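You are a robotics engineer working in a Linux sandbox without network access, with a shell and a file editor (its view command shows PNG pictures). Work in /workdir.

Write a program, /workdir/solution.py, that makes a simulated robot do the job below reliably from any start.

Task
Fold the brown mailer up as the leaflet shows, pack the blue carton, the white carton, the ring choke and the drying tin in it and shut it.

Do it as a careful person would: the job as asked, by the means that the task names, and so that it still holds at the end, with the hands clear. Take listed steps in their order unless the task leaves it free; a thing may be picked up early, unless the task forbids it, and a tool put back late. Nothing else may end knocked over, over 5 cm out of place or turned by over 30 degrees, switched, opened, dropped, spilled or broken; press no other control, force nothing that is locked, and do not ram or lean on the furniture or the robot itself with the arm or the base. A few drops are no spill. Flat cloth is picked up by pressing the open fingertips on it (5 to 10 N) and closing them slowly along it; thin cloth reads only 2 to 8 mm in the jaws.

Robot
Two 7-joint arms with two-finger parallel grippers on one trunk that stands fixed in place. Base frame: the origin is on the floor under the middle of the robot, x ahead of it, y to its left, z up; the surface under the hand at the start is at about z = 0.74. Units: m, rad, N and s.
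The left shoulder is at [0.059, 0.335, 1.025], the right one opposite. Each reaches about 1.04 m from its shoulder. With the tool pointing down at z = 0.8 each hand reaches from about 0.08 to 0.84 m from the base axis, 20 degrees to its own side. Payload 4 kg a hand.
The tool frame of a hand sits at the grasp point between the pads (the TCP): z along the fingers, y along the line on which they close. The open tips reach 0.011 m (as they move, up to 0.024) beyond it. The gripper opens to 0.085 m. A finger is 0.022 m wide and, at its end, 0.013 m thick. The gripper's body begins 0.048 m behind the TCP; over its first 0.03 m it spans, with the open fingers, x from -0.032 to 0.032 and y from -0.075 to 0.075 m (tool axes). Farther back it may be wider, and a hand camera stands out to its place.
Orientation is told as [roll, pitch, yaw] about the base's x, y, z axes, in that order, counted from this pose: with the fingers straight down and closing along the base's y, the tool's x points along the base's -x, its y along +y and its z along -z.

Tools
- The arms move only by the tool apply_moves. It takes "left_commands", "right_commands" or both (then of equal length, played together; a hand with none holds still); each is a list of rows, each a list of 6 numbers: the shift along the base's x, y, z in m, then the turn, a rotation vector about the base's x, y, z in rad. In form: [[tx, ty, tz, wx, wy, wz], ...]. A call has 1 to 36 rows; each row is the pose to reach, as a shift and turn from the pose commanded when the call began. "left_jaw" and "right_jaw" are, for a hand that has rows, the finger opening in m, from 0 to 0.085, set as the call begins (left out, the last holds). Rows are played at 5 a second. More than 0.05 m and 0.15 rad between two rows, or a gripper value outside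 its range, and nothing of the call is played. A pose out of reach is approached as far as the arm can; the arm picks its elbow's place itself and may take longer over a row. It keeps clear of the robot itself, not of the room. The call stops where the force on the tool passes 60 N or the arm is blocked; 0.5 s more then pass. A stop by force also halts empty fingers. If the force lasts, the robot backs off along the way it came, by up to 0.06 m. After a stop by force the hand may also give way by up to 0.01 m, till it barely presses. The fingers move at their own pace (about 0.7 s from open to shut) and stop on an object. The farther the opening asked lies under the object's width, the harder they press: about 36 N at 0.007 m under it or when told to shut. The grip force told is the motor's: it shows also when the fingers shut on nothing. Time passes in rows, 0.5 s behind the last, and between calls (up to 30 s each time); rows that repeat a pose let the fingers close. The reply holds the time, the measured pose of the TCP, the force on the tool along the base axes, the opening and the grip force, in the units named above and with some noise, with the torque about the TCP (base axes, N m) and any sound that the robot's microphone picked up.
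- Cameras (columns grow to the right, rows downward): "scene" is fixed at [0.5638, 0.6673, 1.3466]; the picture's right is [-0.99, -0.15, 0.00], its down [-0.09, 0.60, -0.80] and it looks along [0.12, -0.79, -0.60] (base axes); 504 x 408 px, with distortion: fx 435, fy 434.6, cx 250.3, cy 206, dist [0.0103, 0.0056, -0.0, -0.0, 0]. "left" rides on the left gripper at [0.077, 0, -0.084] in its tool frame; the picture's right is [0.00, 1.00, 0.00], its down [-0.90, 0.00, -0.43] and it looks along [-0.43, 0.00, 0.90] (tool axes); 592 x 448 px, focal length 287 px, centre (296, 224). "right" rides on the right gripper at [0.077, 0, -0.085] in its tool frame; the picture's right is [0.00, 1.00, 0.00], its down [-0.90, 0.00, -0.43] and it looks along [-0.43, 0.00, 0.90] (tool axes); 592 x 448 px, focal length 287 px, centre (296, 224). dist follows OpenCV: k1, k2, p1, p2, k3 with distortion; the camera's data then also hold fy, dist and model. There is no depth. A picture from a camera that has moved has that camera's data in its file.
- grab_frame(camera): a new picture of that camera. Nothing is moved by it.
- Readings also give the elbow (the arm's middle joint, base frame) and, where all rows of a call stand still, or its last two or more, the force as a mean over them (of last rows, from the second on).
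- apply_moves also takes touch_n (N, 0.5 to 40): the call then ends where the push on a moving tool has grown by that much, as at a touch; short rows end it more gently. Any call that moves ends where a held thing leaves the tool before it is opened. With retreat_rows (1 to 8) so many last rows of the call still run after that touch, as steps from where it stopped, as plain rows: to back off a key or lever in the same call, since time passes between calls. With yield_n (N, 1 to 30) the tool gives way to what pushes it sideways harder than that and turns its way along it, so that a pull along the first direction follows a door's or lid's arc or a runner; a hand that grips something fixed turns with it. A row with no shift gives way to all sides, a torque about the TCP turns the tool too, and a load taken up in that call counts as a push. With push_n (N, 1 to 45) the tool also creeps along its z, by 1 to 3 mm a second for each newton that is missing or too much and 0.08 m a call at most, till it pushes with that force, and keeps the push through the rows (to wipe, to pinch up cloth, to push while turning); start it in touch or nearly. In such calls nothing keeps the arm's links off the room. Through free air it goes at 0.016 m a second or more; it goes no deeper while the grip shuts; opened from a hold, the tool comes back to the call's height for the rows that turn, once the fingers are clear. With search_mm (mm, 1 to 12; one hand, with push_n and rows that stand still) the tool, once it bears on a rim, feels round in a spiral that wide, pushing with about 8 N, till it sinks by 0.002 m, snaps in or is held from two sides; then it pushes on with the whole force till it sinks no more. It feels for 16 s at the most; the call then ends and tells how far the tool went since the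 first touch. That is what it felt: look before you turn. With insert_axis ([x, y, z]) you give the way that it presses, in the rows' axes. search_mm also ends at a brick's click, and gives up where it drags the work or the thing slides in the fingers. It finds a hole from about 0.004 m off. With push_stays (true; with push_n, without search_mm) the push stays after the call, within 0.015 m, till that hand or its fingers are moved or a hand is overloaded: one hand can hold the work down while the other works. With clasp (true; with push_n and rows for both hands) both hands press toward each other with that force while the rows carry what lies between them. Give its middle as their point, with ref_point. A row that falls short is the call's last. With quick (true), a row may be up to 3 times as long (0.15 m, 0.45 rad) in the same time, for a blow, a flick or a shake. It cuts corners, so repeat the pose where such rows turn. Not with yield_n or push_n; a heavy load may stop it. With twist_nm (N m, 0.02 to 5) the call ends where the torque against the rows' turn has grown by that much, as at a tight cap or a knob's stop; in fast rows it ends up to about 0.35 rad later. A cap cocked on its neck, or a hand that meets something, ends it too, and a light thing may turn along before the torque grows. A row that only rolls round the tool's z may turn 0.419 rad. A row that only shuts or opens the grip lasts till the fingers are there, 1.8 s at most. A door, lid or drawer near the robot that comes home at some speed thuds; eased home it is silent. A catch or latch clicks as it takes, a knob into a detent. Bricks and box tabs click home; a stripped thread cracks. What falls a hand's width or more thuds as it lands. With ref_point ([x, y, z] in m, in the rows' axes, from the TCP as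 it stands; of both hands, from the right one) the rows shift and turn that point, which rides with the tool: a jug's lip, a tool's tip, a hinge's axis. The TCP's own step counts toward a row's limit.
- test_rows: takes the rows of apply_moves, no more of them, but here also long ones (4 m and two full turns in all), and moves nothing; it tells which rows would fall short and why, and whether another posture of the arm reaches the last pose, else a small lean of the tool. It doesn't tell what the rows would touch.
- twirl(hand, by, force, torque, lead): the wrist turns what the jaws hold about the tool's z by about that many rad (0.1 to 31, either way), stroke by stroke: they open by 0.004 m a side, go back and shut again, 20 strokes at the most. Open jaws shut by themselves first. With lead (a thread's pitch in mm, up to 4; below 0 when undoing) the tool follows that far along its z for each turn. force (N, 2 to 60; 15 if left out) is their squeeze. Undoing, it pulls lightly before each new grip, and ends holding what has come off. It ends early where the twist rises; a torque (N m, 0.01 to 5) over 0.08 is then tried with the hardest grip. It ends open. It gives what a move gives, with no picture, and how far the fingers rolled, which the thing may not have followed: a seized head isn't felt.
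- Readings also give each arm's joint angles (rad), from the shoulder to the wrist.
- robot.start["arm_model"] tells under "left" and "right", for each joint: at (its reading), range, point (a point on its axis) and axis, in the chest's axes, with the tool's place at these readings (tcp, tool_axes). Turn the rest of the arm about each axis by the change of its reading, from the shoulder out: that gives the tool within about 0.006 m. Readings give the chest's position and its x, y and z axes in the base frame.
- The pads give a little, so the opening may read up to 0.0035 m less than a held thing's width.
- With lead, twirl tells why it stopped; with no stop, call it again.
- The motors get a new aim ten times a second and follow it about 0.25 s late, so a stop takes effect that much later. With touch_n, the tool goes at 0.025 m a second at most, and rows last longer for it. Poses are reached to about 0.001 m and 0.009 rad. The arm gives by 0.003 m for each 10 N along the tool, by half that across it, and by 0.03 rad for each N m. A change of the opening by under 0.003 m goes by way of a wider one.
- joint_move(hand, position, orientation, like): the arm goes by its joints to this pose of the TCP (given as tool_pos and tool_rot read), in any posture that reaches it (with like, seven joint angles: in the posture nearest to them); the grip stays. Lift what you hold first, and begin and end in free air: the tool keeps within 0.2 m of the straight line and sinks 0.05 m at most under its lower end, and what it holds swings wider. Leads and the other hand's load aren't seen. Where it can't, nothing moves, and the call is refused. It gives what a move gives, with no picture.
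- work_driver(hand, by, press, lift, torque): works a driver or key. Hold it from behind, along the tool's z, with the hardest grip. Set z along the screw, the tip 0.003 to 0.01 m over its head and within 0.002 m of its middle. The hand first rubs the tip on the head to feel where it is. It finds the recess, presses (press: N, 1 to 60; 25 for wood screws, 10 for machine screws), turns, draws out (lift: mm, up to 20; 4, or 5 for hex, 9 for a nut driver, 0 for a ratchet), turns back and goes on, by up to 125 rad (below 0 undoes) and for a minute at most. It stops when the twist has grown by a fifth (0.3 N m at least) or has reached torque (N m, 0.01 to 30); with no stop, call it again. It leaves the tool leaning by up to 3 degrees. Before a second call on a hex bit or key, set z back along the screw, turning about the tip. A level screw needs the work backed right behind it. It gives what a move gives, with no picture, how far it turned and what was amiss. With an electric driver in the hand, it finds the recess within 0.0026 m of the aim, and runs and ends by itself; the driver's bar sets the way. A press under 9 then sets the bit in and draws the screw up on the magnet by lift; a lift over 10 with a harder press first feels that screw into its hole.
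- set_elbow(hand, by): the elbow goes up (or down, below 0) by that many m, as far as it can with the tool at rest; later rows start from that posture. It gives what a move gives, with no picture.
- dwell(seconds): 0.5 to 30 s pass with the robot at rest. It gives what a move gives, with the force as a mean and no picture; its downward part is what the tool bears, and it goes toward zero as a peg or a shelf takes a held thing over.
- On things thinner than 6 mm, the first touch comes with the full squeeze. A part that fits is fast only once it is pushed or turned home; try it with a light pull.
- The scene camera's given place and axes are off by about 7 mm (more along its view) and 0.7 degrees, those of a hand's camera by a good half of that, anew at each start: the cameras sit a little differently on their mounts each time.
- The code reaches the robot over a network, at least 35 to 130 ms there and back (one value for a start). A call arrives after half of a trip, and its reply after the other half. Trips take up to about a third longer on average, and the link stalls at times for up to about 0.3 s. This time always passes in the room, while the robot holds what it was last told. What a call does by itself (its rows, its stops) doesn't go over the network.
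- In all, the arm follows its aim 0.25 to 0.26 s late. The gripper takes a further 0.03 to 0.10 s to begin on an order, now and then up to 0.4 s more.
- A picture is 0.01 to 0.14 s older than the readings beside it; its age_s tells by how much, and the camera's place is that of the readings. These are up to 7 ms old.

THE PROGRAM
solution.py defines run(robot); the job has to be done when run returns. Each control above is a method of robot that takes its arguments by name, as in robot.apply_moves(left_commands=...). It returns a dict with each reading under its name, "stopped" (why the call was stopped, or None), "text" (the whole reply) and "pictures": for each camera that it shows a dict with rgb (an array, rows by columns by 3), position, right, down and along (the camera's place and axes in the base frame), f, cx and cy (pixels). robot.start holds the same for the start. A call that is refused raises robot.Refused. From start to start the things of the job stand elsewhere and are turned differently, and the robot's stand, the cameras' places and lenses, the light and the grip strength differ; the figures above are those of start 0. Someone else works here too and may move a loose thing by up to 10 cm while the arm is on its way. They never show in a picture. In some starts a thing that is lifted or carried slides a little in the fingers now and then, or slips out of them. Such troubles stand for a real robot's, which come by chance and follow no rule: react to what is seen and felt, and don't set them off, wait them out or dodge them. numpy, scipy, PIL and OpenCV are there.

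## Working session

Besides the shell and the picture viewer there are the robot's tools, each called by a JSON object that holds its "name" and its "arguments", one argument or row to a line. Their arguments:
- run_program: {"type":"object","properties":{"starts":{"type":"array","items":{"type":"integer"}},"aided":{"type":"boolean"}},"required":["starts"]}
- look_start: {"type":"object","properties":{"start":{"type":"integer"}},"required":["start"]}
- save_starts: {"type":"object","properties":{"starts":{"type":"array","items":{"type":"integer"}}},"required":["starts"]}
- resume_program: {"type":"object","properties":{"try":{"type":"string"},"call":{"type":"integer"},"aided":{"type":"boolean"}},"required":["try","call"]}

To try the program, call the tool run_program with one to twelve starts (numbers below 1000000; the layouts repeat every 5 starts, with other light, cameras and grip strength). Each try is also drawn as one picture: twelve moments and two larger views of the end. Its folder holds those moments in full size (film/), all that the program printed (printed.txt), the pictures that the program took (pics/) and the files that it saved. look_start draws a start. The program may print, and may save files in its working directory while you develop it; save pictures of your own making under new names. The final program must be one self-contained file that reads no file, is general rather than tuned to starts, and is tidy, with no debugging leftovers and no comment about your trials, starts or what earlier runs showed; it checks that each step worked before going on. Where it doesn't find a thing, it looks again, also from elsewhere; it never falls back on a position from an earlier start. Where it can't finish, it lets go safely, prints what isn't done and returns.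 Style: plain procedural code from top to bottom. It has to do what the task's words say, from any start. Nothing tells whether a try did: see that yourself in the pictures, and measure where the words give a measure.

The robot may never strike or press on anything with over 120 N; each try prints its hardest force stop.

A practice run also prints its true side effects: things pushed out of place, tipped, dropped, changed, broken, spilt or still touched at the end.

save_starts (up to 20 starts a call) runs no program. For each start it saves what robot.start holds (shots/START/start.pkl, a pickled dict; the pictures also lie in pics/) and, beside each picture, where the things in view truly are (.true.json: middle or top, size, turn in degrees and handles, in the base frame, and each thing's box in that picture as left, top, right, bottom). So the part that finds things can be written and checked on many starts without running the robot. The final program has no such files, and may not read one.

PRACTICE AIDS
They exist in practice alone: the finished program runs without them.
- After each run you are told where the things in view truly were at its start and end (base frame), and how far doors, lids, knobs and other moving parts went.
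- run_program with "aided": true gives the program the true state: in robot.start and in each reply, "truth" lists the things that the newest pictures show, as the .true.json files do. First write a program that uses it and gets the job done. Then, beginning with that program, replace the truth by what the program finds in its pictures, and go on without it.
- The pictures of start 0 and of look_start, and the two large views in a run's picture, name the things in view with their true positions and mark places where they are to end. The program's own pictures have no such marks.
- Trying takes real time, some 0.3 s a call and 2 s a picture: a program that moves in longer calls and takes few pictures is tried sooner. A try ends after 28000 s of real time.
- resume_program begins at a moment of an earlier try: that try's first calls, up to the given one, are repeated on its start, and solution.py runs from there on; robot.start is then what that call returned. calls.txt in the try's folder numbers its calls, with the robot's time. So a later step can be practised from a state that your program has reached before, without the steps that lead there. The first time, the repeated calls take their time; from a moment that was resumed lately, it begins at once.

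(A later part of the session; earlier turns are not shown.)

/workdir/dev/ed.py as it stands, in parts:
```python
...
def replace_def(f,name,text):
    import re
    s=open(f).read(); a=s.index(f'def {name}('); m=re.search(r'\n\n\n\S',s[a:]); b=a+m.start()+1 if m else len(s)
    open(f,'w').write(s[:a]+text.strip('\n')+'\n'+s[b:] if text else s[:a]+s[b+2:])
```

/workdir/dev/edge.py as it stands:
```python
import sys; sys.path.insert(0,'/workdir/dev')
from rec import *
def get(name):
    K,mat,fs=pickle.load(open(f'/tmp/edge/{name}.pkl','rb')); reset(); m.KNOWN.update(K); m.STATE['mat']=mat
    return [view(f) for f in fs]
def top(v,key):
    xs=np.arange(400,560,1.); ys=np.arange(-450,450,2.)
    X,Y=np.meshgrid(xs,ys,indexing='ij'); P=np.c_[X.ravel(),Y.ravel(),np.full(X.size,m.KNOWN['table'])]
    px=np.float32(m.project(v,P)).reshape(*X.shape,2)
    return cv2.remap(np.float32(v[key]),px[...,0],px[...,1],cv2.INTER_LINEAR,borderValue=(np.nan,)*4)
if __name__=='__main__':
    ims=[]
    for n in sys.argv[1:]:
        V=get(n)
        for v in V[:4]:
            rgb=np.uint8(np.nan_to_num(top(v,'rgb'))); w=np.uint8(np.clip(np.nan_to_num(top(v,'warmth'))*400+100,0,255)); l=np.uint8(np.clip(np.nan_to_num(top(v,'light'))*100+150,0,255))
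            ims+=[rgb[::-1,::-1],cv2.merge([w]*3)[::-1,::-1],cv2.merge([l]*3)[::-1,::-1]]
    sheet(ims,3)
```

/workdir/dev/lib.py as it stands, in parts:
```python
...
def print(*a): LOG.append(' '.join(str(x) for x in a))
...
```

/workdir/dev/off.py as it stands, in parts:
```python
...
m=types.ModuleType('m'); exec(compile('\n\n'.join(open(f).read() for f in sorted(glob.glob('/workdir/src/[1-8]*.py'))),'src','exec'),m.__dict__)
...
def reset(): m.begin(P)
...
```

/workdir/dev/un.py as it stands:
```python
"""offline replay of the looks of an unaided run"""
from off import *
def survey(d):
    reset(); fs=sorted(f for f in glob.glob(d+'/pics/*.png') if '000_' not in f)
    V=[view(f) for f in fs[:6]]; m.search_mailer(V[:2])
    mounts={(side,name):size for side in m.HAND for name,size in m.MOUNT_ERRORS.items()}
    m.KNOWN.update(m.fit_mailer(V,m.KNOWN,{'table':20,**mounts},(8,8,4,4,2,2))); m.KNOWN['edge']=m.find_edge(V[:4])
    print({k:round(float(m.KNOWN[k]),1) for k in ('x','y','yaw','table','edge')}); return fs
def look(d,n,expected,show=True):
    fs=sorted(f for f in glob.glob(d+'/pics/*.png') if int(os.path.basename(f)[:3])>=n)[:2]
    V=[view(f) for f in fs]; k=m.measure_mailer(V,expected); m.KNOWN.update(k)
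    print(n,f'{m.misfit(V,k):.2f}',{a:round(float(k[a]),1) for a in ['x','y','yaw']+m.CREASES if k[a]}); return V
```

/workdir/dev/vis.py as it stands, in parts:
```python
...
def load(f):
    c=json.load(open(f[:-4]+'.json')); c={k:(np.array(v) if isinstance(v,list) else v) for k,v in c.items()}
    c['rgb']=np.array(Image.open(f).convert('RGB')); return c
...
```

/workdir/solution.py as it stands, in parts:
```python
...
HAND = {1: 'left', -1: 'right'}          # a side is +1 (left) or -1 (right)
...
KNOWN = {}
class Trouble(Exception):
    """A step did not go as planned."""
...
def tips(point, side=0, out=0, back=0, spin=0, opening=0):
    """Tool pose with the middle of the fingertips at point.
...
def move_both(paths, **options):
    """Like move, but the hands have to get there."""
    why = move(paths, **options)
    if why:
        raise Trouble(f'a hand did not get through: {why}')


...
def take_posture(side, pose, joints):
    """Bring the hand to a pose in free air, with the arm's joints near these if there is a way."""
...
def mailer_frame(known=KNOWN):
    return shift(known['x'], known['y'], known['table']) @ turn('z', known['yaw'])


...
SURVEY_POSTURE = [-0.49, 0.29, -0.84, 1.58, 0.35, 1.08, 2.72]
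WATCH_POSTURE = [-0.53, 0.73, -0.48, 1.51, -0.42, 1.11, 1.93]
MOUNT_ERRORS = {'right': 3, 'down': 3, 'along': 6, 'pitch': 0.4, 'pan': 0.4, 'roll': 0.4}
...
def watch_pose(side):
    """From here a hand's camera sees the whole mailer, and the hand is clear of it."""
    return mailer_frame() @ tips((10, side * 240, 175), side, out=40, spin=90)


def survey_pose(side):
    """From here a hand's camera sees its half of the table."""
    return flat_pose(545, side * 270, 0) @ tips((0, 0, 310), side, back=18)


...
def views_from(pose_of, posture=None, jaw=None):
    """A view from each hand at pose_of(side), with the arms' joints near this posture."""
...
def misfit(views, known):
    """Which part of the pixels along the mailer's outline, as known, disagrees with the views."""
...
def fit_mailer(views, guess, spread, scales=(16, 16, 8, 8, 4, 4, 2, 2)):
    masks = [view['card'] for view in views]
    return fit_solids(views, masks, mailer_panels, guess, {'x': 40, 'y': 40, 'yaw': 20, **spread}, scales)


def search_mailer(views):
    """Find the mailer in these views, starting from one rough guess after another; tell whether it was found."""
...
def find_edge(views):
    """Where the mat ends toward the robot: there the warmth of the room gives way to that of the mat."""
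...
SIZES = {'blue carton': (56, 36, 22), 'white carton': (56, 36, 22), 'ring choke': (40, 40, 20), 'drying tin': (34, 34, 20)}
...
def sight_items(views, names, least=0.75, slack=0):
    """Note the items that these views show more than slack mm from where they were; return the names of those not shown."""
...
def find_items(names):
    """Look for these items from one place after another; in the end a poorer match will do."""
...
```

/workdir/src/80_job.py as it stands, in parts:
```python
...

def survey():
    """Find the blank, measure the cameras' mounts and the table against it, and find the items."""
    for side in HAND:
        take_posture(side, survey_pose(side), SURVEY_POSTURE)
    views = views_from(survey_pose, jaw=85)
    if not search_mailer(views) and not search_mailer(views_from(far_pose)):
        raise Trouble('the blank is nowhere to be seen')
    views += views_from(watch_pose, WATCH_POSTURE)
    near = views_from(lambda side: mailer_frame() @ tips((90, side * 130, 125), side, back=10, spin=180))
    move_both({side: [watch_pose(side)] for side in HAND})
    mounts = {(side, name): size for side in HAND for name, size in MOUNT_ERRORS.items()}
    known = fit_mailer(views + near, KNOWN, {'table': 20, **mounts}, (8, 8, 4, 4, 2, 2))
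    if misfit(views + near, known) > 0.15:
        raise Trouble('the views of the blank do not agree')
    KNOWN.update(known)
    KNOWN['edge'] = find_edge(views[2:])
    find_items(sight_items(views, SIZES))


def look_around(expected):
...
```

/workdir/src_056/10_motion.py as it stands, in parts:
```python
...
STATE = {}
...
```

View /workdir/pics/a.png

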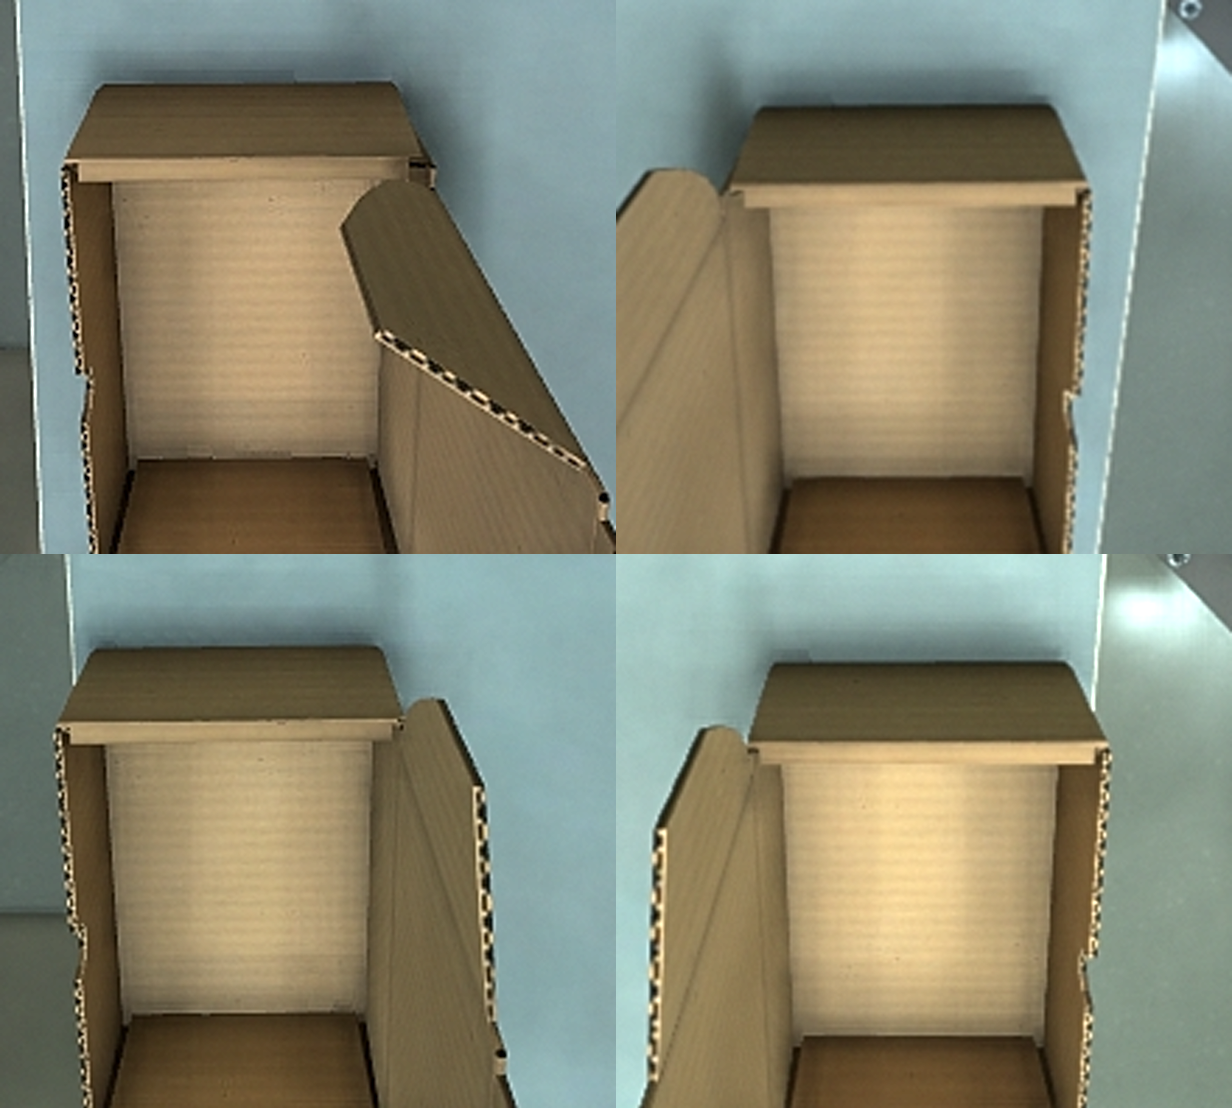

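```bash
cd /workdir && ls runs/056_start21070/pics/*.png | xargs -n1 basename | head -30 | tr '\n' ' '; cat > /tmp/r8.py <<'P'
import sys; sys.path.insert(0,'/workdir/dev')
from un import *
for n in '056_start21070','047_start4053':
    d='/workdir/runs/'+n
    reset(); K0,mat,fs=pickle.load(open(f'/tmp/edge/{n}.pkl','rb')); K=m.KNOWN; K.update(K0); m.STATE['mat']=mat
    print(n,{k:round(float(K[k]),1) for k in ('x','y','yaw')})
    fs=sorted(f for f in glob.glob(d+'/pics/*.png') if '000_' not in f)[6:]
    ns=[int(os.path.basename(a)[:3]) for a,b in zip(fs,fs[1:]) if 'left' in a and 'right' in b and int(os.path.basename(b)[:3])-int(os.path.basename(a)[:3])==1]
    K.update(x=552,y=0,yaw=0)
    for c in ns[:6]: look(d,c,{'back wall':77,'lid':1})
    L=open(d+'/calls.txt').read().split('\n')[:100]; T=[float(l.split()[1]) for l in L if l and l[0].isdigit()]
    print(' '.join(f"{l.split()[0]}{l.split()[3][0]}{b-a:.1f}" for l,a,b in zip([l for l in L if l and l[0].isdigit()][1:],T,T[1:]))[100:])
P
python3 -W ignore /tmp/r8.py
```

```text
000_left.png 000_right.png 000_scene.png 004_left.png 005_right.png 008_left.png 009_right.png 011_left.png 012_right.png 018_left.png 036_left.png 037_right.png 059_left.png 061_right.png 063_left.png 064_right.png 067_left.png 068_right.png 077_left.png 078_right.png 099_left.png 100_right.png 119_left.png 120_right.png 143_left.png 144_right.png 170_left.png 171_right.png 189_left.png 190_right.png 056_start21070 {'x': 608.8, 'y': -42.0, 'yaw': -4.1}
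36 0.06 {'x': 555.4, 'y': -6.1, 'yaw': -1.1, 'back wall': 0.2, 'lid': -0.5}
63 0.05 {'x': 562.1, 'y': -5.6, 'yaw': -1.1, 'back wall': 0.3, 'lid': -0.6}
67 0.04 {'x': 561.6, 'y': -5.5, 'yaw': -1.1, 'back wall': -0.4, 'lid': -0.1}
77 0.06 {'x': 554.6, 'y': -2.0, 'yaw': -0.2, 'back wall': 0.2, 'lid': -0.5}
99 0.06 {'x': 549.1, 'y': -0.3, 'yaw': 0.7, 'back wall': 78.2, 'lid': 2.4}
119 0.25 {'x': 566.6, 'y': 0.6, 'yaw': -0.2, 'back wall': 87.7, 'lid': -12.4}
2.5 18a2.0 19a2.7 20a2.8 21a1.4 22a1.3 23a3.6 24a1.4 25a7.3 26a1.6 27a3.9 28g0.1 29g0.2 30a5.3 31a3.9 32a2.6 33a1.8 34a1.6 35a3.1 36a2.8 37a6.5 38d15.6 39a3.0 40a1.2 41a3.5 42a2.4 43j2.3 44d1.1 45g0.1 46g0.2 47a3.2 48g0.1 49g0.1 50a5.9 51g0.1 52g0.2 53a4.2 54a3.5 55a1.4 56a2.1 57a1.0 58a3.8 59g0.1 60g0.2 61a6.5 62a3.8 63a2.6 64a2.4 65a2.4 66a3.1 67a2.8 68a6.4 69d15.7 70a3.0 71a2.0 72a3.4 73a3.3 74j2.1 75d1.2 76g0.1 77g0.1 78a8.4 79a2.4 80a2.2 81a1.3 82a2.8 83a2.5 84a1.4 85a3.1 86a2.4 87a3.3 88d15.6 89a2.6 90a1.3 91a2.8 92a3.8 93g0.1 94g0.2 95a5.0 96a1.4 97a1.7 98a1.4 99a3.4 100a1.2
047_start4053 {'x': 606.8, 'y': 32.8, 'yaw': 8.1}
38 0.06 {'x': 556.7, 'y': 4.0, 'yaw': 1.2, 'back wall': 0.9, 'lid': -1.4}
48 0.06 {'x': 553.5, 'y': 1.5, 'yaw': 0.3, 'back wall': 0.2, 'lid': -0.5}
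71 0.05 {'x': 562.2, 'y': -5.0, 'yaw': -2.7, 'back wall': 0.9, 'lid': -1.4}
79 0.05 {'x': 562.1, 'y': -4.9, 'yaw': -2.7, 'back wall': 1.0, 'lid': -1.6}
83 0.04 {'x': 562.3, 'y': -5.5, 'yaw': -2.7, 'back wall': 0.3, 'lid': -0.9}
92 0.06 {'x': 553.7, 'y': -0.7, 'yaw': -0.3, 'back wall': 0.0, 'lid': -0.3}
0.1 18a1.3 19a2.5 20a1.8 21a4.4 22a3.0 23a1.2 24a1.4 25a3.4 26a1.5 27a7.6 28a1.0 29a3.8 30g0.1 31g0.2 32a4.4 33a1.4 34a1.7 35a0.8 36a3.9 37g0.1 38g0.1 39a5.6 40a3.8 41a3.8 42a1.7 43a1.7 44a3.2 45a2.9 46a6.5 47d15.6 48a3.2 49a1.2 50a3.4 51a2.6 52j2.1 53d1.2 54g0.1 55g0.2 56a3.3 57a2.1 58a0.8 59j1.9 60a1.3 61g0.1 62g0.1 63a6.2 64g0.1 65g0.2 66a4.2 67a3.4 68a1.5 69a2.4 70a0.9 71a3.9 72g0.1 73g0.1 74a6.3 75a3.8 76a3.3 77a1.7 78a1.6 79a3.2 80a2.9 81a6.4 82d15.6 83a3.1 84a1.2 85a3.6 86a2.4 87j2.1 88d1.2 89g0.1 90g0.2 91a7.9 92a2.6 93a2.2 94a1.3 95a2.9 96a2.4 97a1.4 98a3.1 99a2.4 100a3.3xargs: basename: terminated by signal 13
```

```bash
cd /workdir && python3 - <<'P'
import sys; sys.path.insert(0,'dev')
from ed import edit, replace_def
replace_def('src/80_job.py','survey','''
def survey():
    """Find the blank, measure the cameras' mounts and the table against it, and find the items."""
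    for side in HAND:
        take_posture(side, survey_pose(side), SURVEY_POSTURE)
    above = views_from(survey_pose, jaw=85)
    if not search_mailer(above) and not search_mailer(views_from(far_pose)):
        raise Trouble('the blank is nowhere to be seen')
    beside = views_from(watch_pose, WATCH_POSTURE)
    views = above + beside + views_from(lambda side: mailer_frame() @ tips((90, side * 130, 125), side, back=10, spin=180))
    move_both({side: [watch_pose(side)] for side in HAND})
    mounts = {(side, name): size for side in HAND for name, size in MOUNT_ERRORS.items()}
    known = fit_mailer(views, KNOWN, {'table': 20, **mounts}, (8, 8, 4, 4, 2, 2))
    if misfit(views, known) > 0.15:
        raise Trouble('the views of the blank do not agree')
    KNOWN.update(known)
    KNOWN['edge'] = find_edge(beside)
    find_items(sight_items(above + beside, SIZES))
''')
P
cat > /tmp/r9.py <<'P'
import sys; sys.path.insert(0,'/workdir/dev')
from edge import *
E=[m.find_edge(get(os.path.basename(p)[:-4])[2:4]) for p in sorted(glob.glob('/tmp/edge/*.pkl'))]
print(len(E),np.mean(E),min(E),max(E))
P
python3 -W ignore /tmp/r9.py; bash dev/mk2.sh dev/x10.py && python3 -W ignore dev/dry.py 1 2>&1 | tail -2; bash dev/final.sh; diff clean_056.py solution.py | grep -c '^[<>]'; cp solution.py clean_057.py; rm -rf src_057; cp -r src src_057
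```

```text
62 480.3709677419355 479.5 481.5
The mailer is folded, packed and shut.
calls 305 time 683
1331:    """Measure the mailer, and note any loose item that shows somewhere new."""
 1401  8748 64919 solution.py
33
```

{"name": "run_program", "arguments": {
  "starts": [23072,24073,25074,26075,27076,28077,29078,30079,31080,32081,33082,34083],
  "aided": false
}}

```text
start 23072: the program ran to its end; ended at 785 s after 354 calls; force stops 0; side effects: none; picture: runs/057_start23072/film.png
truly, at the start (base frame, m): brown mailer middle [0.602, 0.003, 0.741], turned -96.0 degrees; blue carton middle [0.609, -0.319, 0.751], turned -85.0 degrees; brown mailer inside top [0.606, 0.003, 0.743], turned -96.0 degrees; white carton middle [0.649, 0.29, 0.751], turned -58.0 degrees; ring choke middle [0.727, 0.218, 0.75], turned -57.0 degrees; drying tin middle [0.731, -0.297, 0.75], turned -84.0 degrees; brown mailer left front ear middle [0.529, 0.133, 0.741], turned to -0.0 degrees (shut 90.0, open 0.0); brown mailer right inner wall middle [0.581, -0.187, 0.741], turned to 0.0 degrees (shut 90.0, open 0.0); brown mailer left wall top middle [0.62, 0.162, 0.741], turned to 0.0 degrees (shut 90.0, open 0.0); brown mailer left inner wall middle [0.623, 0.194, 0.741], turned to 0.0 degrees (shut 90.0, open 0.0); brown mailer right wall top middle [0.585, -0.156, 0.741], turned to 0.0 degrees (shut 90.0, open 0.0); brown mailer left outer wall middle [0.616, 0.13, 0.741], turned to -0.0 degrees (shut 90.0, open 0.0); brown mailer right outer wall middle [0.588, -0.124, 0.741], turned to -0.0 degrees (shut 90.0, open 0.0); brown mailer right front ear middle [0.503, -0.108, 0.741], turned to -0.0 degrees (shut 90.0, open 0.0); brown mailer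 front wall middle [0.515, 0.013, 0.741], turned to 0.0 degrees (shut 90.0, open 0.0); brown mailer right back ear middle [0.675, -0.127, 0.741], turned to 0.0 degrees (shut 90.0, open 0.0)
truly, at the end (base frame, m): brown mailer left wall top middle [0.565, 0.093, 0.799], turned to 93.3 degrees (shut 90.0, open 0.0); brown mailer right wall top middle [0.562, -0.097, 0.799], turned to 92.7 degrees (shut 90.0, open 0.0); brown mailer left outer wall middle [0.566, 0.097, 0.771], turned to 89.5 degrees (shut 90.0, open 0.0); brown mailer right outer wall middle [0.562, -0.1, 0.771], turned to 89.5 degrees (shut 90.0, open 0.0); brown mailer left lid wing middle [0.565, 0.086, 0.776], turned to 88.9 degrees (shut 90.0, open 0.0); brown mailer right lid wing middle [0.562, -0.089, 0.776], turned to 88.9 degrees (shut 90.0, open 0.0); brown mailer right inner wall middle [0.562, -0.093, 0.771], turned to 86.6 degrees (shut 90.0, open 0.0); brown mailer lid middle [0.564, -0.002, 0.797], turned to 91.0 degrees (shut 90.0, open 0.0); brown mailer back wall middle [0.622, -0.003, 0.771], turned to 91.3 degrees (shut 90.0, open 0.0); brown mailer tuck flap middle [0.507, -0.001, 0.769], turned to 88.5 degrees (shut 90.0, open 0.0); brown mailer front wall middle [0.503, -0.001, 0.77], turned to 87.2 degrees (shut 90.0, open 0.0)
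truly, parts that move: brown mailer left front ear turns from 90 (shut) to 0 (open) degrees: -0 at the start, -0 to 156.7 on the way, 89.5 at the end; brown mailer right inner wall turns from 90 (shut) to 0 (open) degrees: 0 at the start, 0 to 106.5 on the way, 86.6 at the end; brown mailer left wall top turns from 90 (shut) to 0 (open) degrees: 0 at the start, -0.1 to 98.9 on the way, 93.3 at the end; brown mailer left inner wall turns from 90 (shut) to 0 (open) degrees: 0 at the start, 0 to 99.9 on the way, 86 at the end; brown mailer right wall top turns from 90 (shut) to 0 (open) degrees: 0 at the start, -0.1 to 99.2 on the way, 92.7 at the end; brown mailer left outer wall turns from 90 (shut) to 0 (open) degrees: -0 at the start, -0 to 90.4 on the way, 89.5 at the end; brown mailer right outer wall turns from 90 (shut) to 0 (open) degrees: -0 at the start, -0 to 90.5 on the way, 89.5 at the end; brown mailer right front ear turns from 90 (shut) to 0 (open) degrees: -0 at the start, -0 to 158.4 on the way, 89.5 at the end
The mailer is folded, packed and shut.

start 24073: the program ran to its end; ended at 896 s after 395 calls; force stops 0; side effects: none; picture: runs/057_start24073/film.png
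truly, at the start (base frame, m): brown mailer middle [0.608, 0.032, 0.741], turned -82.0 degrees; blue carton middle [0.524, -0.219, 0.751], turned -78.0 degrees; brown mailer inside top [0.612, 0.033, 0.743], turned -82.0 degrees; white carton middle [0.835, 0.248, 0.751], turned -58.0 degrees; ring choke middle [0.612, 0.37, 0.75], turned -106.0 degrees; drying tin middle [0.772, -0.231, 0.75], turned -69.0 degrees; brown mailer right front ear middle [0.538, -0.099, 0.741], turned to -0.0 degrees (shut 90.0, open 0.0); brown mailer right wall top middle [0.629, -0.126, 0.741], turned to 0.0 degrees (shut 90.0, open 0.0); brown mailer right outer wall middle [0.625, -0.094, 0.741], turned to -0.0 degrees (shut 90.0, open 0.0); brown mailer right inner wall middle [0.634, -0.158, 0.741], turned to 0.0 degrees (shut 90.0, open 0.0); brown mailer left inner wall middle [0.582, 0.222, 0.741], turned to 0.0 degrees (shut 90.0, open 0.0); brown mailer left wall top middle [0.586, 0.191, 0.741], turned to 0.0 degrees (shut 90.0, open 0.0); brown mailer front wall middle [0.521, 0.02, 0.741], turned to 0.0 degrees (shut 90.0, open 0.0); brown mailer left outer wall middle [0.59, 0.159, 0.741], turned to -0.0 degrees (shut 90.0, open 0.0); brown mailer left front ear middle [0.505, 0.14, 0.741], turned to -0.0 degrees (shut 90.0, open 0.0); brown mailer right back ear middle [0.71, -0.076, 0.741], turned to 0.0 degrees (shut 90.0, open 0.0)
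truly, at the end (base frame, m): brown mailer right wall top middle [0.552, -0.09, 0.799], turned to 93.1 degrees (shut 90.0, open 0.0); brown mailer left wall top middle [0.556, 0.1, 0.799], turned to 93.3 degrees (shut 90.0, open 0.0); brown mailer right outer wall middle [0.552, -0.094, 0.771], turned to 89.5 degrees (shut 90.0, open 0.0); brown mailer left outer wall middle [0.556, 0.103, 0.771], turned to 89.5 degrees (shut 90.0, open 0.0); brown mailer right lid wing middle [0.553, -0.083, 0.776], turned to 88.9 degrees (shut 90.0, open 0.0); brown mailer right inner wall middle [0.553, -0.087, 0.771], turned to 86.2 degrees (shut 90.0, open 0.0); brown mailer left lid wing middle [0.556, 0.092, 0.776], turned to 88.9 degrees (shut 90.0, open 0.0); brown mailer left inner wall middle [0.556, 0.096, 0.771], turned to 86.0 degrees (shut 90.0, open 0.0); brown mailer lid middle [0.555, 0.005, 0.797], turned to 91.0 degrees (shut 90.0, open 0.0); brown mailer back wall middle [0.613, 0.004, 0.771], turned to 91.3 degrees (shut 90.0, open 0.0); brown mailer tuck flap middle [0.498, 0.006, 0.769], turned to 88.5 degrees (shut 90.0, open 0.0); brown mailer front wall middle [0.494, 0.006, 0.77], turned to 87.5 degrees (shut 90.0, open 0.0)
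truly, parts that move: brown mailer right front ear turns from 90 (shut) to 0 (open) degrees: -0 at the start, -0 to 155.1 on the way, 89.5 at the end; brown mailer right wall top turns from 90 (shut) to 0 (open) degrees: 0 at the start, -0.1 to 99.1 on the way, 93.1 at the end; brown mailer right outer wall turns from 90 (shut) to 0 (open) degrees: -0 at the start, -0 to 90.5 on the way, 89.5 at the end; brown mailer right inner wall turns from 90 (shut) to 0 (open) degrees: 0 at the start, 0 to 109.3 on the way, 86.2 at the end; brown mailer left inner wall turns from 90 (shut) to 0 (open) degrees: 0 at the start, 0 to 99.7 on the way, 86 at the end; brown mailer left wall top turns from 90 (shut) to 0 (open) degrees: 0 at the start, -0.1 to 98.7 on the way, 93.3 at the end; brown mailer front wall turns from 90 (shut) to 0 (open) degrees: 0 at the start, -3.5 to 123.5 on the way, 87.5 at the end; brown mailer left outer wall turns from 90 (shut) to 0 (open) degrees: -0 at the start, -0.1 to 90.5 on the way, 89.5 at the end
Trying to fold up the back wall: the fingers missed the blue carton.
The mailer is folded, packed and shut.

start 25074: the program ran to its end; ended at 846 s after 369 calls; force stops 0; side effects: none; picture: runs/057_start25074/film.png
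truly, at the start (base frame, m): brown mailer middle [0.623, -0.051, 0.741], turned -75.0 degrees; blue carton middle [0.657, -0.328, 0.751], turned -86.0 degrees; brown mailer inside top [0.627, -0.05, 0.743], turned -75.0 degrees; white carton middle [0.665, 0.294, 0.751], turned -85.0 degrees; ring choke middle [0.595, 0.332, 0.75], turned -82.0 degrees; drying tin middle [0.754, -0.322, 0.75], turned -123.0 degrees; brown mailer left inner wall middle [0.572, 0.134, 0.741], turned to 0.0 degrees (shut 90.0, open 0.0); brown mailer left wall top middle [0.58, 0.103, 0.741], turned to 0.0 degrees (shut 90.0, open 0.0); brown mailer left outer wall middle [0.589, 0.072, 0.741], turned to -0.0 degrees (shut 90.0, open 0.0); brown mailer left front ear middle [0.507, 0.043, 0.741], turned to -0.0 degrees (shut 90.0, open 0.0); brown mailer right front ear middle [0.572, -0.191, 0.741], turned to -0.0 degrees (shut 90.0, open 0.0); brown mailer left back ear middle [0.674, 0.089, 0.741], turned to 0.0 degrees (shut 90.0, open 0.0); brown mailer right wall top middle [0.666, -0.205, 0.741], turned to 0.0 degrees (shut 90.0, open 0.0); brown mailer right inner wall middle [0.674, -0.235, 0.741], turned to 0.0 degrees (shut 90.0, open 0.0); brown mailer front wall middle [0.538, -0.074, 0.741], turned to 0.0 degrees (shut 90.0, open 0.0); brown mailer right outer wall middle [0.657, -0.174, 0.741], turned to -0.0 degrees (shut 90.0, open 0.0)
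truly, at the end (base frame, m): brown mailer left wall top middle [0.555, 0.091, 0.799], turned to 93.0 degrees (shut 90.0, open 0.0); brown mailer right wall top middle [0.555, -0.099, 0.799], turned to 92.3 degrees (shut 90.0, open 0.0); brown mailer left outer wall middle [0.555, 0.094, 0.771], turned to 89.5 degrees (shut 90.0, open 0.0); brown mailer right outer wall middle [0.555, -0.103, 0.771], turned to 89.5 degrees (shut 90.0, open 0.0); brown mailer left lid wing middle [0.555, 0.083, 0.776], turned to 89.1 degrees (shut 90.0, open 0.0); brown mailer left inner wall middle [0.555, 0.087, 0.771], turned to 86.3 degrees (shut 90.0, open 0.0); brown mailer right lid wing middle [0.555, -0.091, 0.776], turned to 88.9 degrees (shut 90.0, open 0.0); brown mailer lid middle [0.556, -0.004, 0.797], turned to 91.0 degrees (shut 90.0, open 0.0); brown mailer back wall middle [0.614, -0.004, 0.771], turned to 91.3 degrees (shut 90.0, open 0.0); brown mailer tuck flap middle [0.499, -0.004, 0.769], turned to 88.5 degrees (shut 90.0, open 0.0); brown mailer front wall middle [0.495, -0.004, 0.77], turned to 87.5 degrees (shut 90.0, open 0.0)
truly, parts that move: brown mailer left inner wall turns from 90 (shut) to 0 (open) degrees: 0 at the start, 0 to 99.7 on the way, 86.3 at the end; brown mailer left wall top turns from 90 (shut) to 0 (open) degrees: 0 at the start, -0.2 to 98.3 on the way, 93 at the end; brown mailer left outer wall turns from 90 (shut) to 0 (open) degrees: -0 at the start, -0 to 90.5 on the way, 89.5 at the end; brown mailer left front ear turns from 90 (shut) to 0 (open) degrees: -0 at the start, -0 to 163.7 on the way, 89.7 at the end; brown mailer right front ear turns from 90 (shut) to 0 (open) degrees: -0 at the start, -0 to 155.5 on the way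, 89.5 at the end; brown mailer left back ear turns from 90 (shut) to 0 (open) degrees: 0 at the start, -4.9 to 152 on the way, 89.5 at the end; brown mailer right wall top turns from 90 (shut) to 0 (open) degrees: 0 at the start, 0 to 99 on the way, 92.3 at the end; brown mailer right inner wall turns from 90 (shut) to 0 (open) degrees: 0 at the start, -0.1 to 110.1 on the way, 87 at the end
Trying to pack the white carton: the fingers missed the white carton.
The mailer is folded, packed and shut.

start 26075: the program ran to its end; ended at 801 s after 357 calls; force stops 0; side effects: none; picture: runs/057_start26075/film.png
truly, at the start (base frame, m): brown mailer middle [0.61, -0.041, 0.741], turned -94.0 degrees; blue carton middle [0.639, -0.344, 0.751], turned -59.0 degrees; brown mailer inside top [0.614, -0.042, 0.743], turned -94.0 degrees; white carton middle [0.7, 0.284, 0.751], turned -94.0 degrees; ring choke middle [0.54, 0.218, 0.75], turned -106.0 degrees; drying tin middle [0.724, -0.274, 0.75], turned -81.0 degrees; brown mailer right front ear middle [0.514, -0.156, 0.741], turned to -0.0 degrees (shut 90.0, open 0.0); brown mailer right inner wall middle [0.596, -0.233, 0.741], turned to 0.0 degrees (shut 90.0, open 0.0); brown mailer right wall top middle [0.598, -0.201, 0.741], turned to 0.0 degrees (shut 90.0, open 0.0); brown mailer right outer wall middle [0.6, -0.169, 0.741], turned to -0.0 degrees (shut 90.0, open 0.0); brown mailer left front ear middle [0.532, 0.086, 0.741], turned to -0.0 degrees (shut 90.0, open 0.0); brown mailer left inner wall middle [0.623, 0.15, 0.741], turned to 0.0 degrees (shut 90.0, open 0.0); brown mailer left wall top middle [0.621, 0.118, 0.741], turned to 0.0 degrees (shut 90.0, open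 0.0); brown mailer left outer wall middle [0.619, 0.086, 0.741], turned to -0.0 degrees (shut 90.0, open 0.0); brown mailer front wall middle [0.522, -0.035, 0.741], turned to 0.0 degrees (shut 90.0, open 0.0); brown mailer right back ear middle [0.687, -0.168, 0.741], turned to 0.0 degrees (shut 90.0, open 0.0)
truly, at the end (base frame, m): brown mailer right wall top middle [0.558, -0.102, 0.799], turned to 94.0 degrees (shut 90.0, open 0.0); brown mailer left wall top middle [0.557, 0.088, 0.799], turned to 92.8 degrees (shut 90.0, open 0.0); brown mailer right outer wall middle [0.558, -0.105, 0.771], turned to 89.5 degrees (shut 90.0, open 0.0); brown mailer left outer wall middle [0.557, 0.092, 0.771], turned to 89.5 degrees (shut 90.0, open 0.0); brown mailer right lid wing middle [0.558, -0.094, 0.776], turned to 88.9 degrees (shut 90.0, open 0.0); brown mailer right inner wall middle [0.558, -0.098, 0.771], turned to 85.3 degrees (shut 90.0, open 0.0); brown mailer left lid wing middle [0.557, 0.08, 0.776], turned to 89.1 degrees (shut 90.0, open 0.0); brown mailer left inner wall middle [0.557, 0.085, 0.771], turned to 86.4 degrees (shut 90.0, open 0.0); brown mailer lid middle [0.558, -0.007, 0.797], turned to 91.0 degrees (shut 90.0, open 0.0); brown mailer back wall middle [0.616, -0.007, 0.771], turned to 91.3 degrees (shut 90.0, open 0.0); brown mailer tuck flap middle [0.501, -0.007, 0.769], turned to 88.5 degrees (shut 90.0, open 0.0); brown mailer front wall middle [0.497, -0.007, 0.77], turned to 87.0 degrees (shut 90.0, open 0.0)
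truly, parts that move: brown mailer right front ear turns from 90 (shut) to 0 (open) degrees: -0 at the start, -0 to 158.9 on the way, 89.5 at the end; brown mailer right inner wall turns from 90 (shut) to 0 (open) degrees: 0 at the start, -0.1 to 109 on the way, 85.3 at the end; brown mailer right wall top turns from 90 (shut) to 0 (open) degrees: 0 at the start, 0 to 99.1 on the way, 94 at the end; brown mailer right outer wall turns from 90 (shut) to 0 (open) degrees: -0 at the start, -0.1 to 90.5 on the way, 89.5 at the end; brown mailer left front ear turns from 90 (shut) to 0 (open) degrees: -0 at the start, -0 to 162.2 on the way, 89.5 at the end; brown mailer left inner wall turns from 90 (shut) to 0 (open) degrees: 0 at the start, 0 to 109.4 on the way, 86.4 at the end; brown mailer left wall top turns from 90 (shut) to 0 (open) degrees: 0 at the start, -0.1 to 99 on the way, 92.8 at the end; brown mailer left outer wall turns from 90 (shut) to 0 (open) degrees: -0 at the start, -0 to 90.5 on the way, 89.5 at the end
The mailer is folded, packed and shut.

start 27076: the program ran to its end; ended at 822 s after 373 calls; force stops 0; side effects: none; picture: runs/057_start27076/film.png
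truly, at the start (base frame, m): brown mailer middle [0.608, -0.044, 0.741], turned -81.0 degrees; blue carton middle [0.581, -0.362, 0.751], turned -110.0 degrees; brown mailer inside top [0.612, -0.043, 0.743], turned -81.0 degrees; white carton middle [0.77, 0.188, 0.751], turned -76.0 degrees; ring choke middle [0.559, 0.285, 0.75], turned -83.0 degrees; drying tin middle [0.793, -0.295, 0.75], turned -68.0 degrees; brown mailer right front ear middle [0.542, -0.178, 0.741], turned to -0.0 degrees (shut 90.0, open 0.0); brown mailer left front ear middle [0.502, 0.061, 0.741], turned to -0.0 degrees (shut 90.0, open 0.0); brown mailer right wall top middle [0.634, -0.202, 0.741], turned to 0.0 degrees (shut 90.0, open 0.0); brown mailer right inner wall middle [0.639, -0.233, 0.741], turned to 0.0 degrees (shut 90.0, open 0.0); brown mailer right outer wall middle [0.629, -0.17, 0.741], turned to -0.0 degrees (shut 90.0, open 0.0); brown mailer left inner wall middle [0.576, 0.145, 0.741], turned to 0.0 degrees (shut 90.0, open 0.0); brown mailer left wall top middle [0.582, 0.114, 0.741], turned to 0.0 degrees (shut 90.0, open 0.0); brown mailer front wall middle [0.521, -0.058, 0.741], turned to 0.0 degrees (shut 90.0, open 0.0); brown mailer left outer wall middle [0.587, 0.082, 0.741], turned to -0.0 degrees (shut 90.0, open 0.0); brown mailer right back ear middle [0.713, -0.149, 0.741], turned to 0.0 degrees (shut 90.0, open 0.0)
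truly, at the end (base frame, m): brown mailer left wall top middle [0.559, 0.09, 0.799], turned to 92.9 degrees (shut 90.0, open 0.0); brown mailer right wall top middle [0.556, -0.101, 0.799], turned to 92.2 degrees (shut 90.0, open 0.0); brown mailer left outer wall middle [0.559, 0.093, 0.771], turned to 89.5 degrees (shut 90.0, open 0.0); brown mailer right outer wall middle [0.556, -0.104, 0.771], turned to 89.5 degrees (shut 90.0, open 0.0); brown mailer left lid wing middle [0.559, 0.081, 0.776], turned to 90.0 degrees (shut 90.0, open 0.0); brown mailer right lid wing middle [0.556, -0.093, 0.776], turned to 88.9 degrees (shut 90.0, open 0.0); brown mailer right inner wall middle [0.556, -0.097, 0.771], turned to 87.1 degrees (shut 90.0, open 0.0); brown mailer lid middle [0.558, -0.006, 0.797], turned to 91.0 degrees (shut 90.0, open 0.0); brown mailer back wall middle [0.616, -0.006, 0.771], turned to 91.3 degrees (shut 90.0, open 0.0); brown mailer tuck flap middle [0.501, -0.005, 0.769], turned to 88.5 degrees (shut 90.0, open 0.0); brown mailer front wall middle [0.497, -0.005, 0.77], turned to 87.3 degrees (shut 90.0, open 0.0)
truly, parts that move: brown mailer right front ear turns from 90 (shut) to 0 (open) degrees: -0 at the start, -0 to 155.5 on the way, 89.5 at the end; brown mailer left front ear turns from 90 (shut) to 0 (open) degrees: -0 at the start, -0 to 163.4 on the way, 89.6 at the end; brown mailer right wall top turns from 90 (shut) to 0 (open) degrees: 0 at the start, -0.1 to 99 on the way, 92.2 at the end; brown mailer right inner wall turns from 90 (shut) to 0 (open) degrees: 0 at the start, 0 to 109.9 on the way, 87.1 at the end; brown mailer right outer wall turns from 90 (shut) to 0 (open) degrees: -0 at the start, -0 to 90.5 on the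 way, 89.5 at the end; brown mailer left inner wall turns from 90 (shut) to 0 (open) degrees: 0 at the start, 0 to 108.4 on the way, 86.4 at the end; brown mailer left wall top turns from 90 (shut) to 0 (open) degrees: 0 at the start, -0.2 to 98.7 on the way, 92.9 at the end; brown mailer front wall turns from 90 (shut) to 0 (open) degrees: 0 at the start, -3.7 to 121.9 on the way, 87.3 at the end
The mailer is folded, packed and shut.

start 28077: the program ran to its end; ended at 778 s after 347 calls; force stops 0; side effects: none; picture: runs/057_start28077/film.png
truly, at the start (base frame, m): brown mailer middle [0.602, 0.003, 0.741], turned -96.0 degrees; blue carton middle [0.609, -0.319, 0.751], turned -85.0 degrees; brown mailer inside top [0.606, 0.003, 0.743], turned -96.0 degrees; white carton middle [0.649, 0.29, 0.751], turned -58.0 degrees; ring choke middle [0.727, 0.218, 0.75], turned -57.0 degrees; drying tin middle [0.731, -0.297, 0.75], turned -84.0 degrees; brown mailer left front ear middle [0.529, 0.133, 0.741], turned to -0.0 degrees (shut 90.0, open 0.0); brown mailer right inner wall middle [0.581, -0.187, 0.741], turned to 0.0 degrees (shut 90.0, open 0.0); brown mailer left inner wall middle [0.623, 0.194, 0.741], turned to 0.0 degrees (shut 90.0, open 0.0); brown mailer right wall top middle [0.585, -0.156, 0.741], turned to 0.0 degrees (shut 90.0, open 0.0); brown mailer left wall top middle [0.62, 0.162, 0.741], turned to 0.0 degrees (shut 90.0, open 0.0); brown mailer left outer wall middle [0.616, 0.13, 0.741], turned to -0.0 degrees (shut 90.0, open 0.0); brown mailer right outer wall middle [0.588, -0.124, 0.741], turned to -0.0 degrees (shut 90.0, open 0.0); brown mailer right front ear middle [0.503, -0.108, 0.741],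 turned to -0.0 degrees (shut 90.0, open 0.0); brown mailer right back ear middle [0.675, -0.127, 0.741], turned to 0.0 degrees (shut 90.0, open 0.0); brown mailer front wall middle [0.515, 0.013, 0.741], turned to 0.0 degrees (shut 90.0, open 0.0)
truly, at the end (base frame, m): brown mailer left wall top middle [0.561, 0.098, 0.799], turned to 93.2 degrees (shut 90.0, open 0.0); brown mailer right wall top middle [0.555, -0.092, 0.799], turned to 92.4 degrees (shut 90.0, open 0.0); brown mailer left outer wall middle [0.561, 0.101, 0.771], turned to 89.5 degrees (shut 90.0, open 0.0); brown mailer right outer wall middle [0.555, -0.096, 0.771], turned to 89.5 degrees (shut 90.0, open 0.0); brown mailer left lid wing middle [0.561, 0.09, 0.776], turned to 88.9 degrees (shut 90.0, open 0.0); brown mailer right lid wing middle [0.555, -0.085, 0.776], turned to 88.9 degrees (shut 90.0, open 0.0); brown mailer right inner wall middle [0.555, -0.089, 0.771], turned to 86.9 degrees (shut 90.0, open 0.0); brown mailer lid middle [0.558, 0.003, 0.797], turned to 91.0 degrees (shut 90.0, open 0.0); brown mailer back wall middle [0.616, 0.001, 0.771], turned to 91.3 degrees (shut 90.0, open 0.0); brown mailer tuck flap middle [0.501, 0.005, 0.769], turned to 88.5 degrees (shut 90.0, open 0.0); brown mailer front wall middle [0.498, 0.005, 0.77], turned to 87.6 degrees (shut 90.0, open 0.0)
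truly, parts that move: brown mailer left front ear turns from 90 (shut) to 0 (open) degrees: -0 at the start, -0 to 156.7 on the way, 89.5 at the end; brown mailer right inner wall turns from 90 (shut) to 0 (open) degrees: 0 at the start, 0 to 108.9 on the way, 86.9 at the end; brown mailer left inner wall turns from 90 (shut) to 0 (open) degrees: 0 at the start, 0 to 106.9 on the way, 86.1 at the end; brown mailer right wall top turns from 90 (shut) to 0 (open) degrees: 0 at the start, -0.2 to 99.1 on the way, 92.4 at the end; brown mailer left wall top turns from 90 (shut) to 0 (open) degrees: 0 at the start, -0.1 to 98.6 on the way, 93.2 at the end; brown mailer left outer wall turns from 90 (shut) to 0 (open) degrees: -0 at the start, -0.1 to 90.4 on the way, 89.5 at the end; brown mailer right outer wall turns from 90 (shut) to 0 (open) degrees: -0 at the start, -0 to 90.5 on the way, 89.5 at the end; brown mailer right front ear turns from 90 (shut) to 0 (open) degrees: -0 at the start, -0 to 158.4 on the way, 89.5 at the end
The mailer is folded, packed and shut.

start 29078: the program ran to its end; ended at 827 s after 366 calls; force stops 0; side effects: none; picture: runs/057_start29078/film.png
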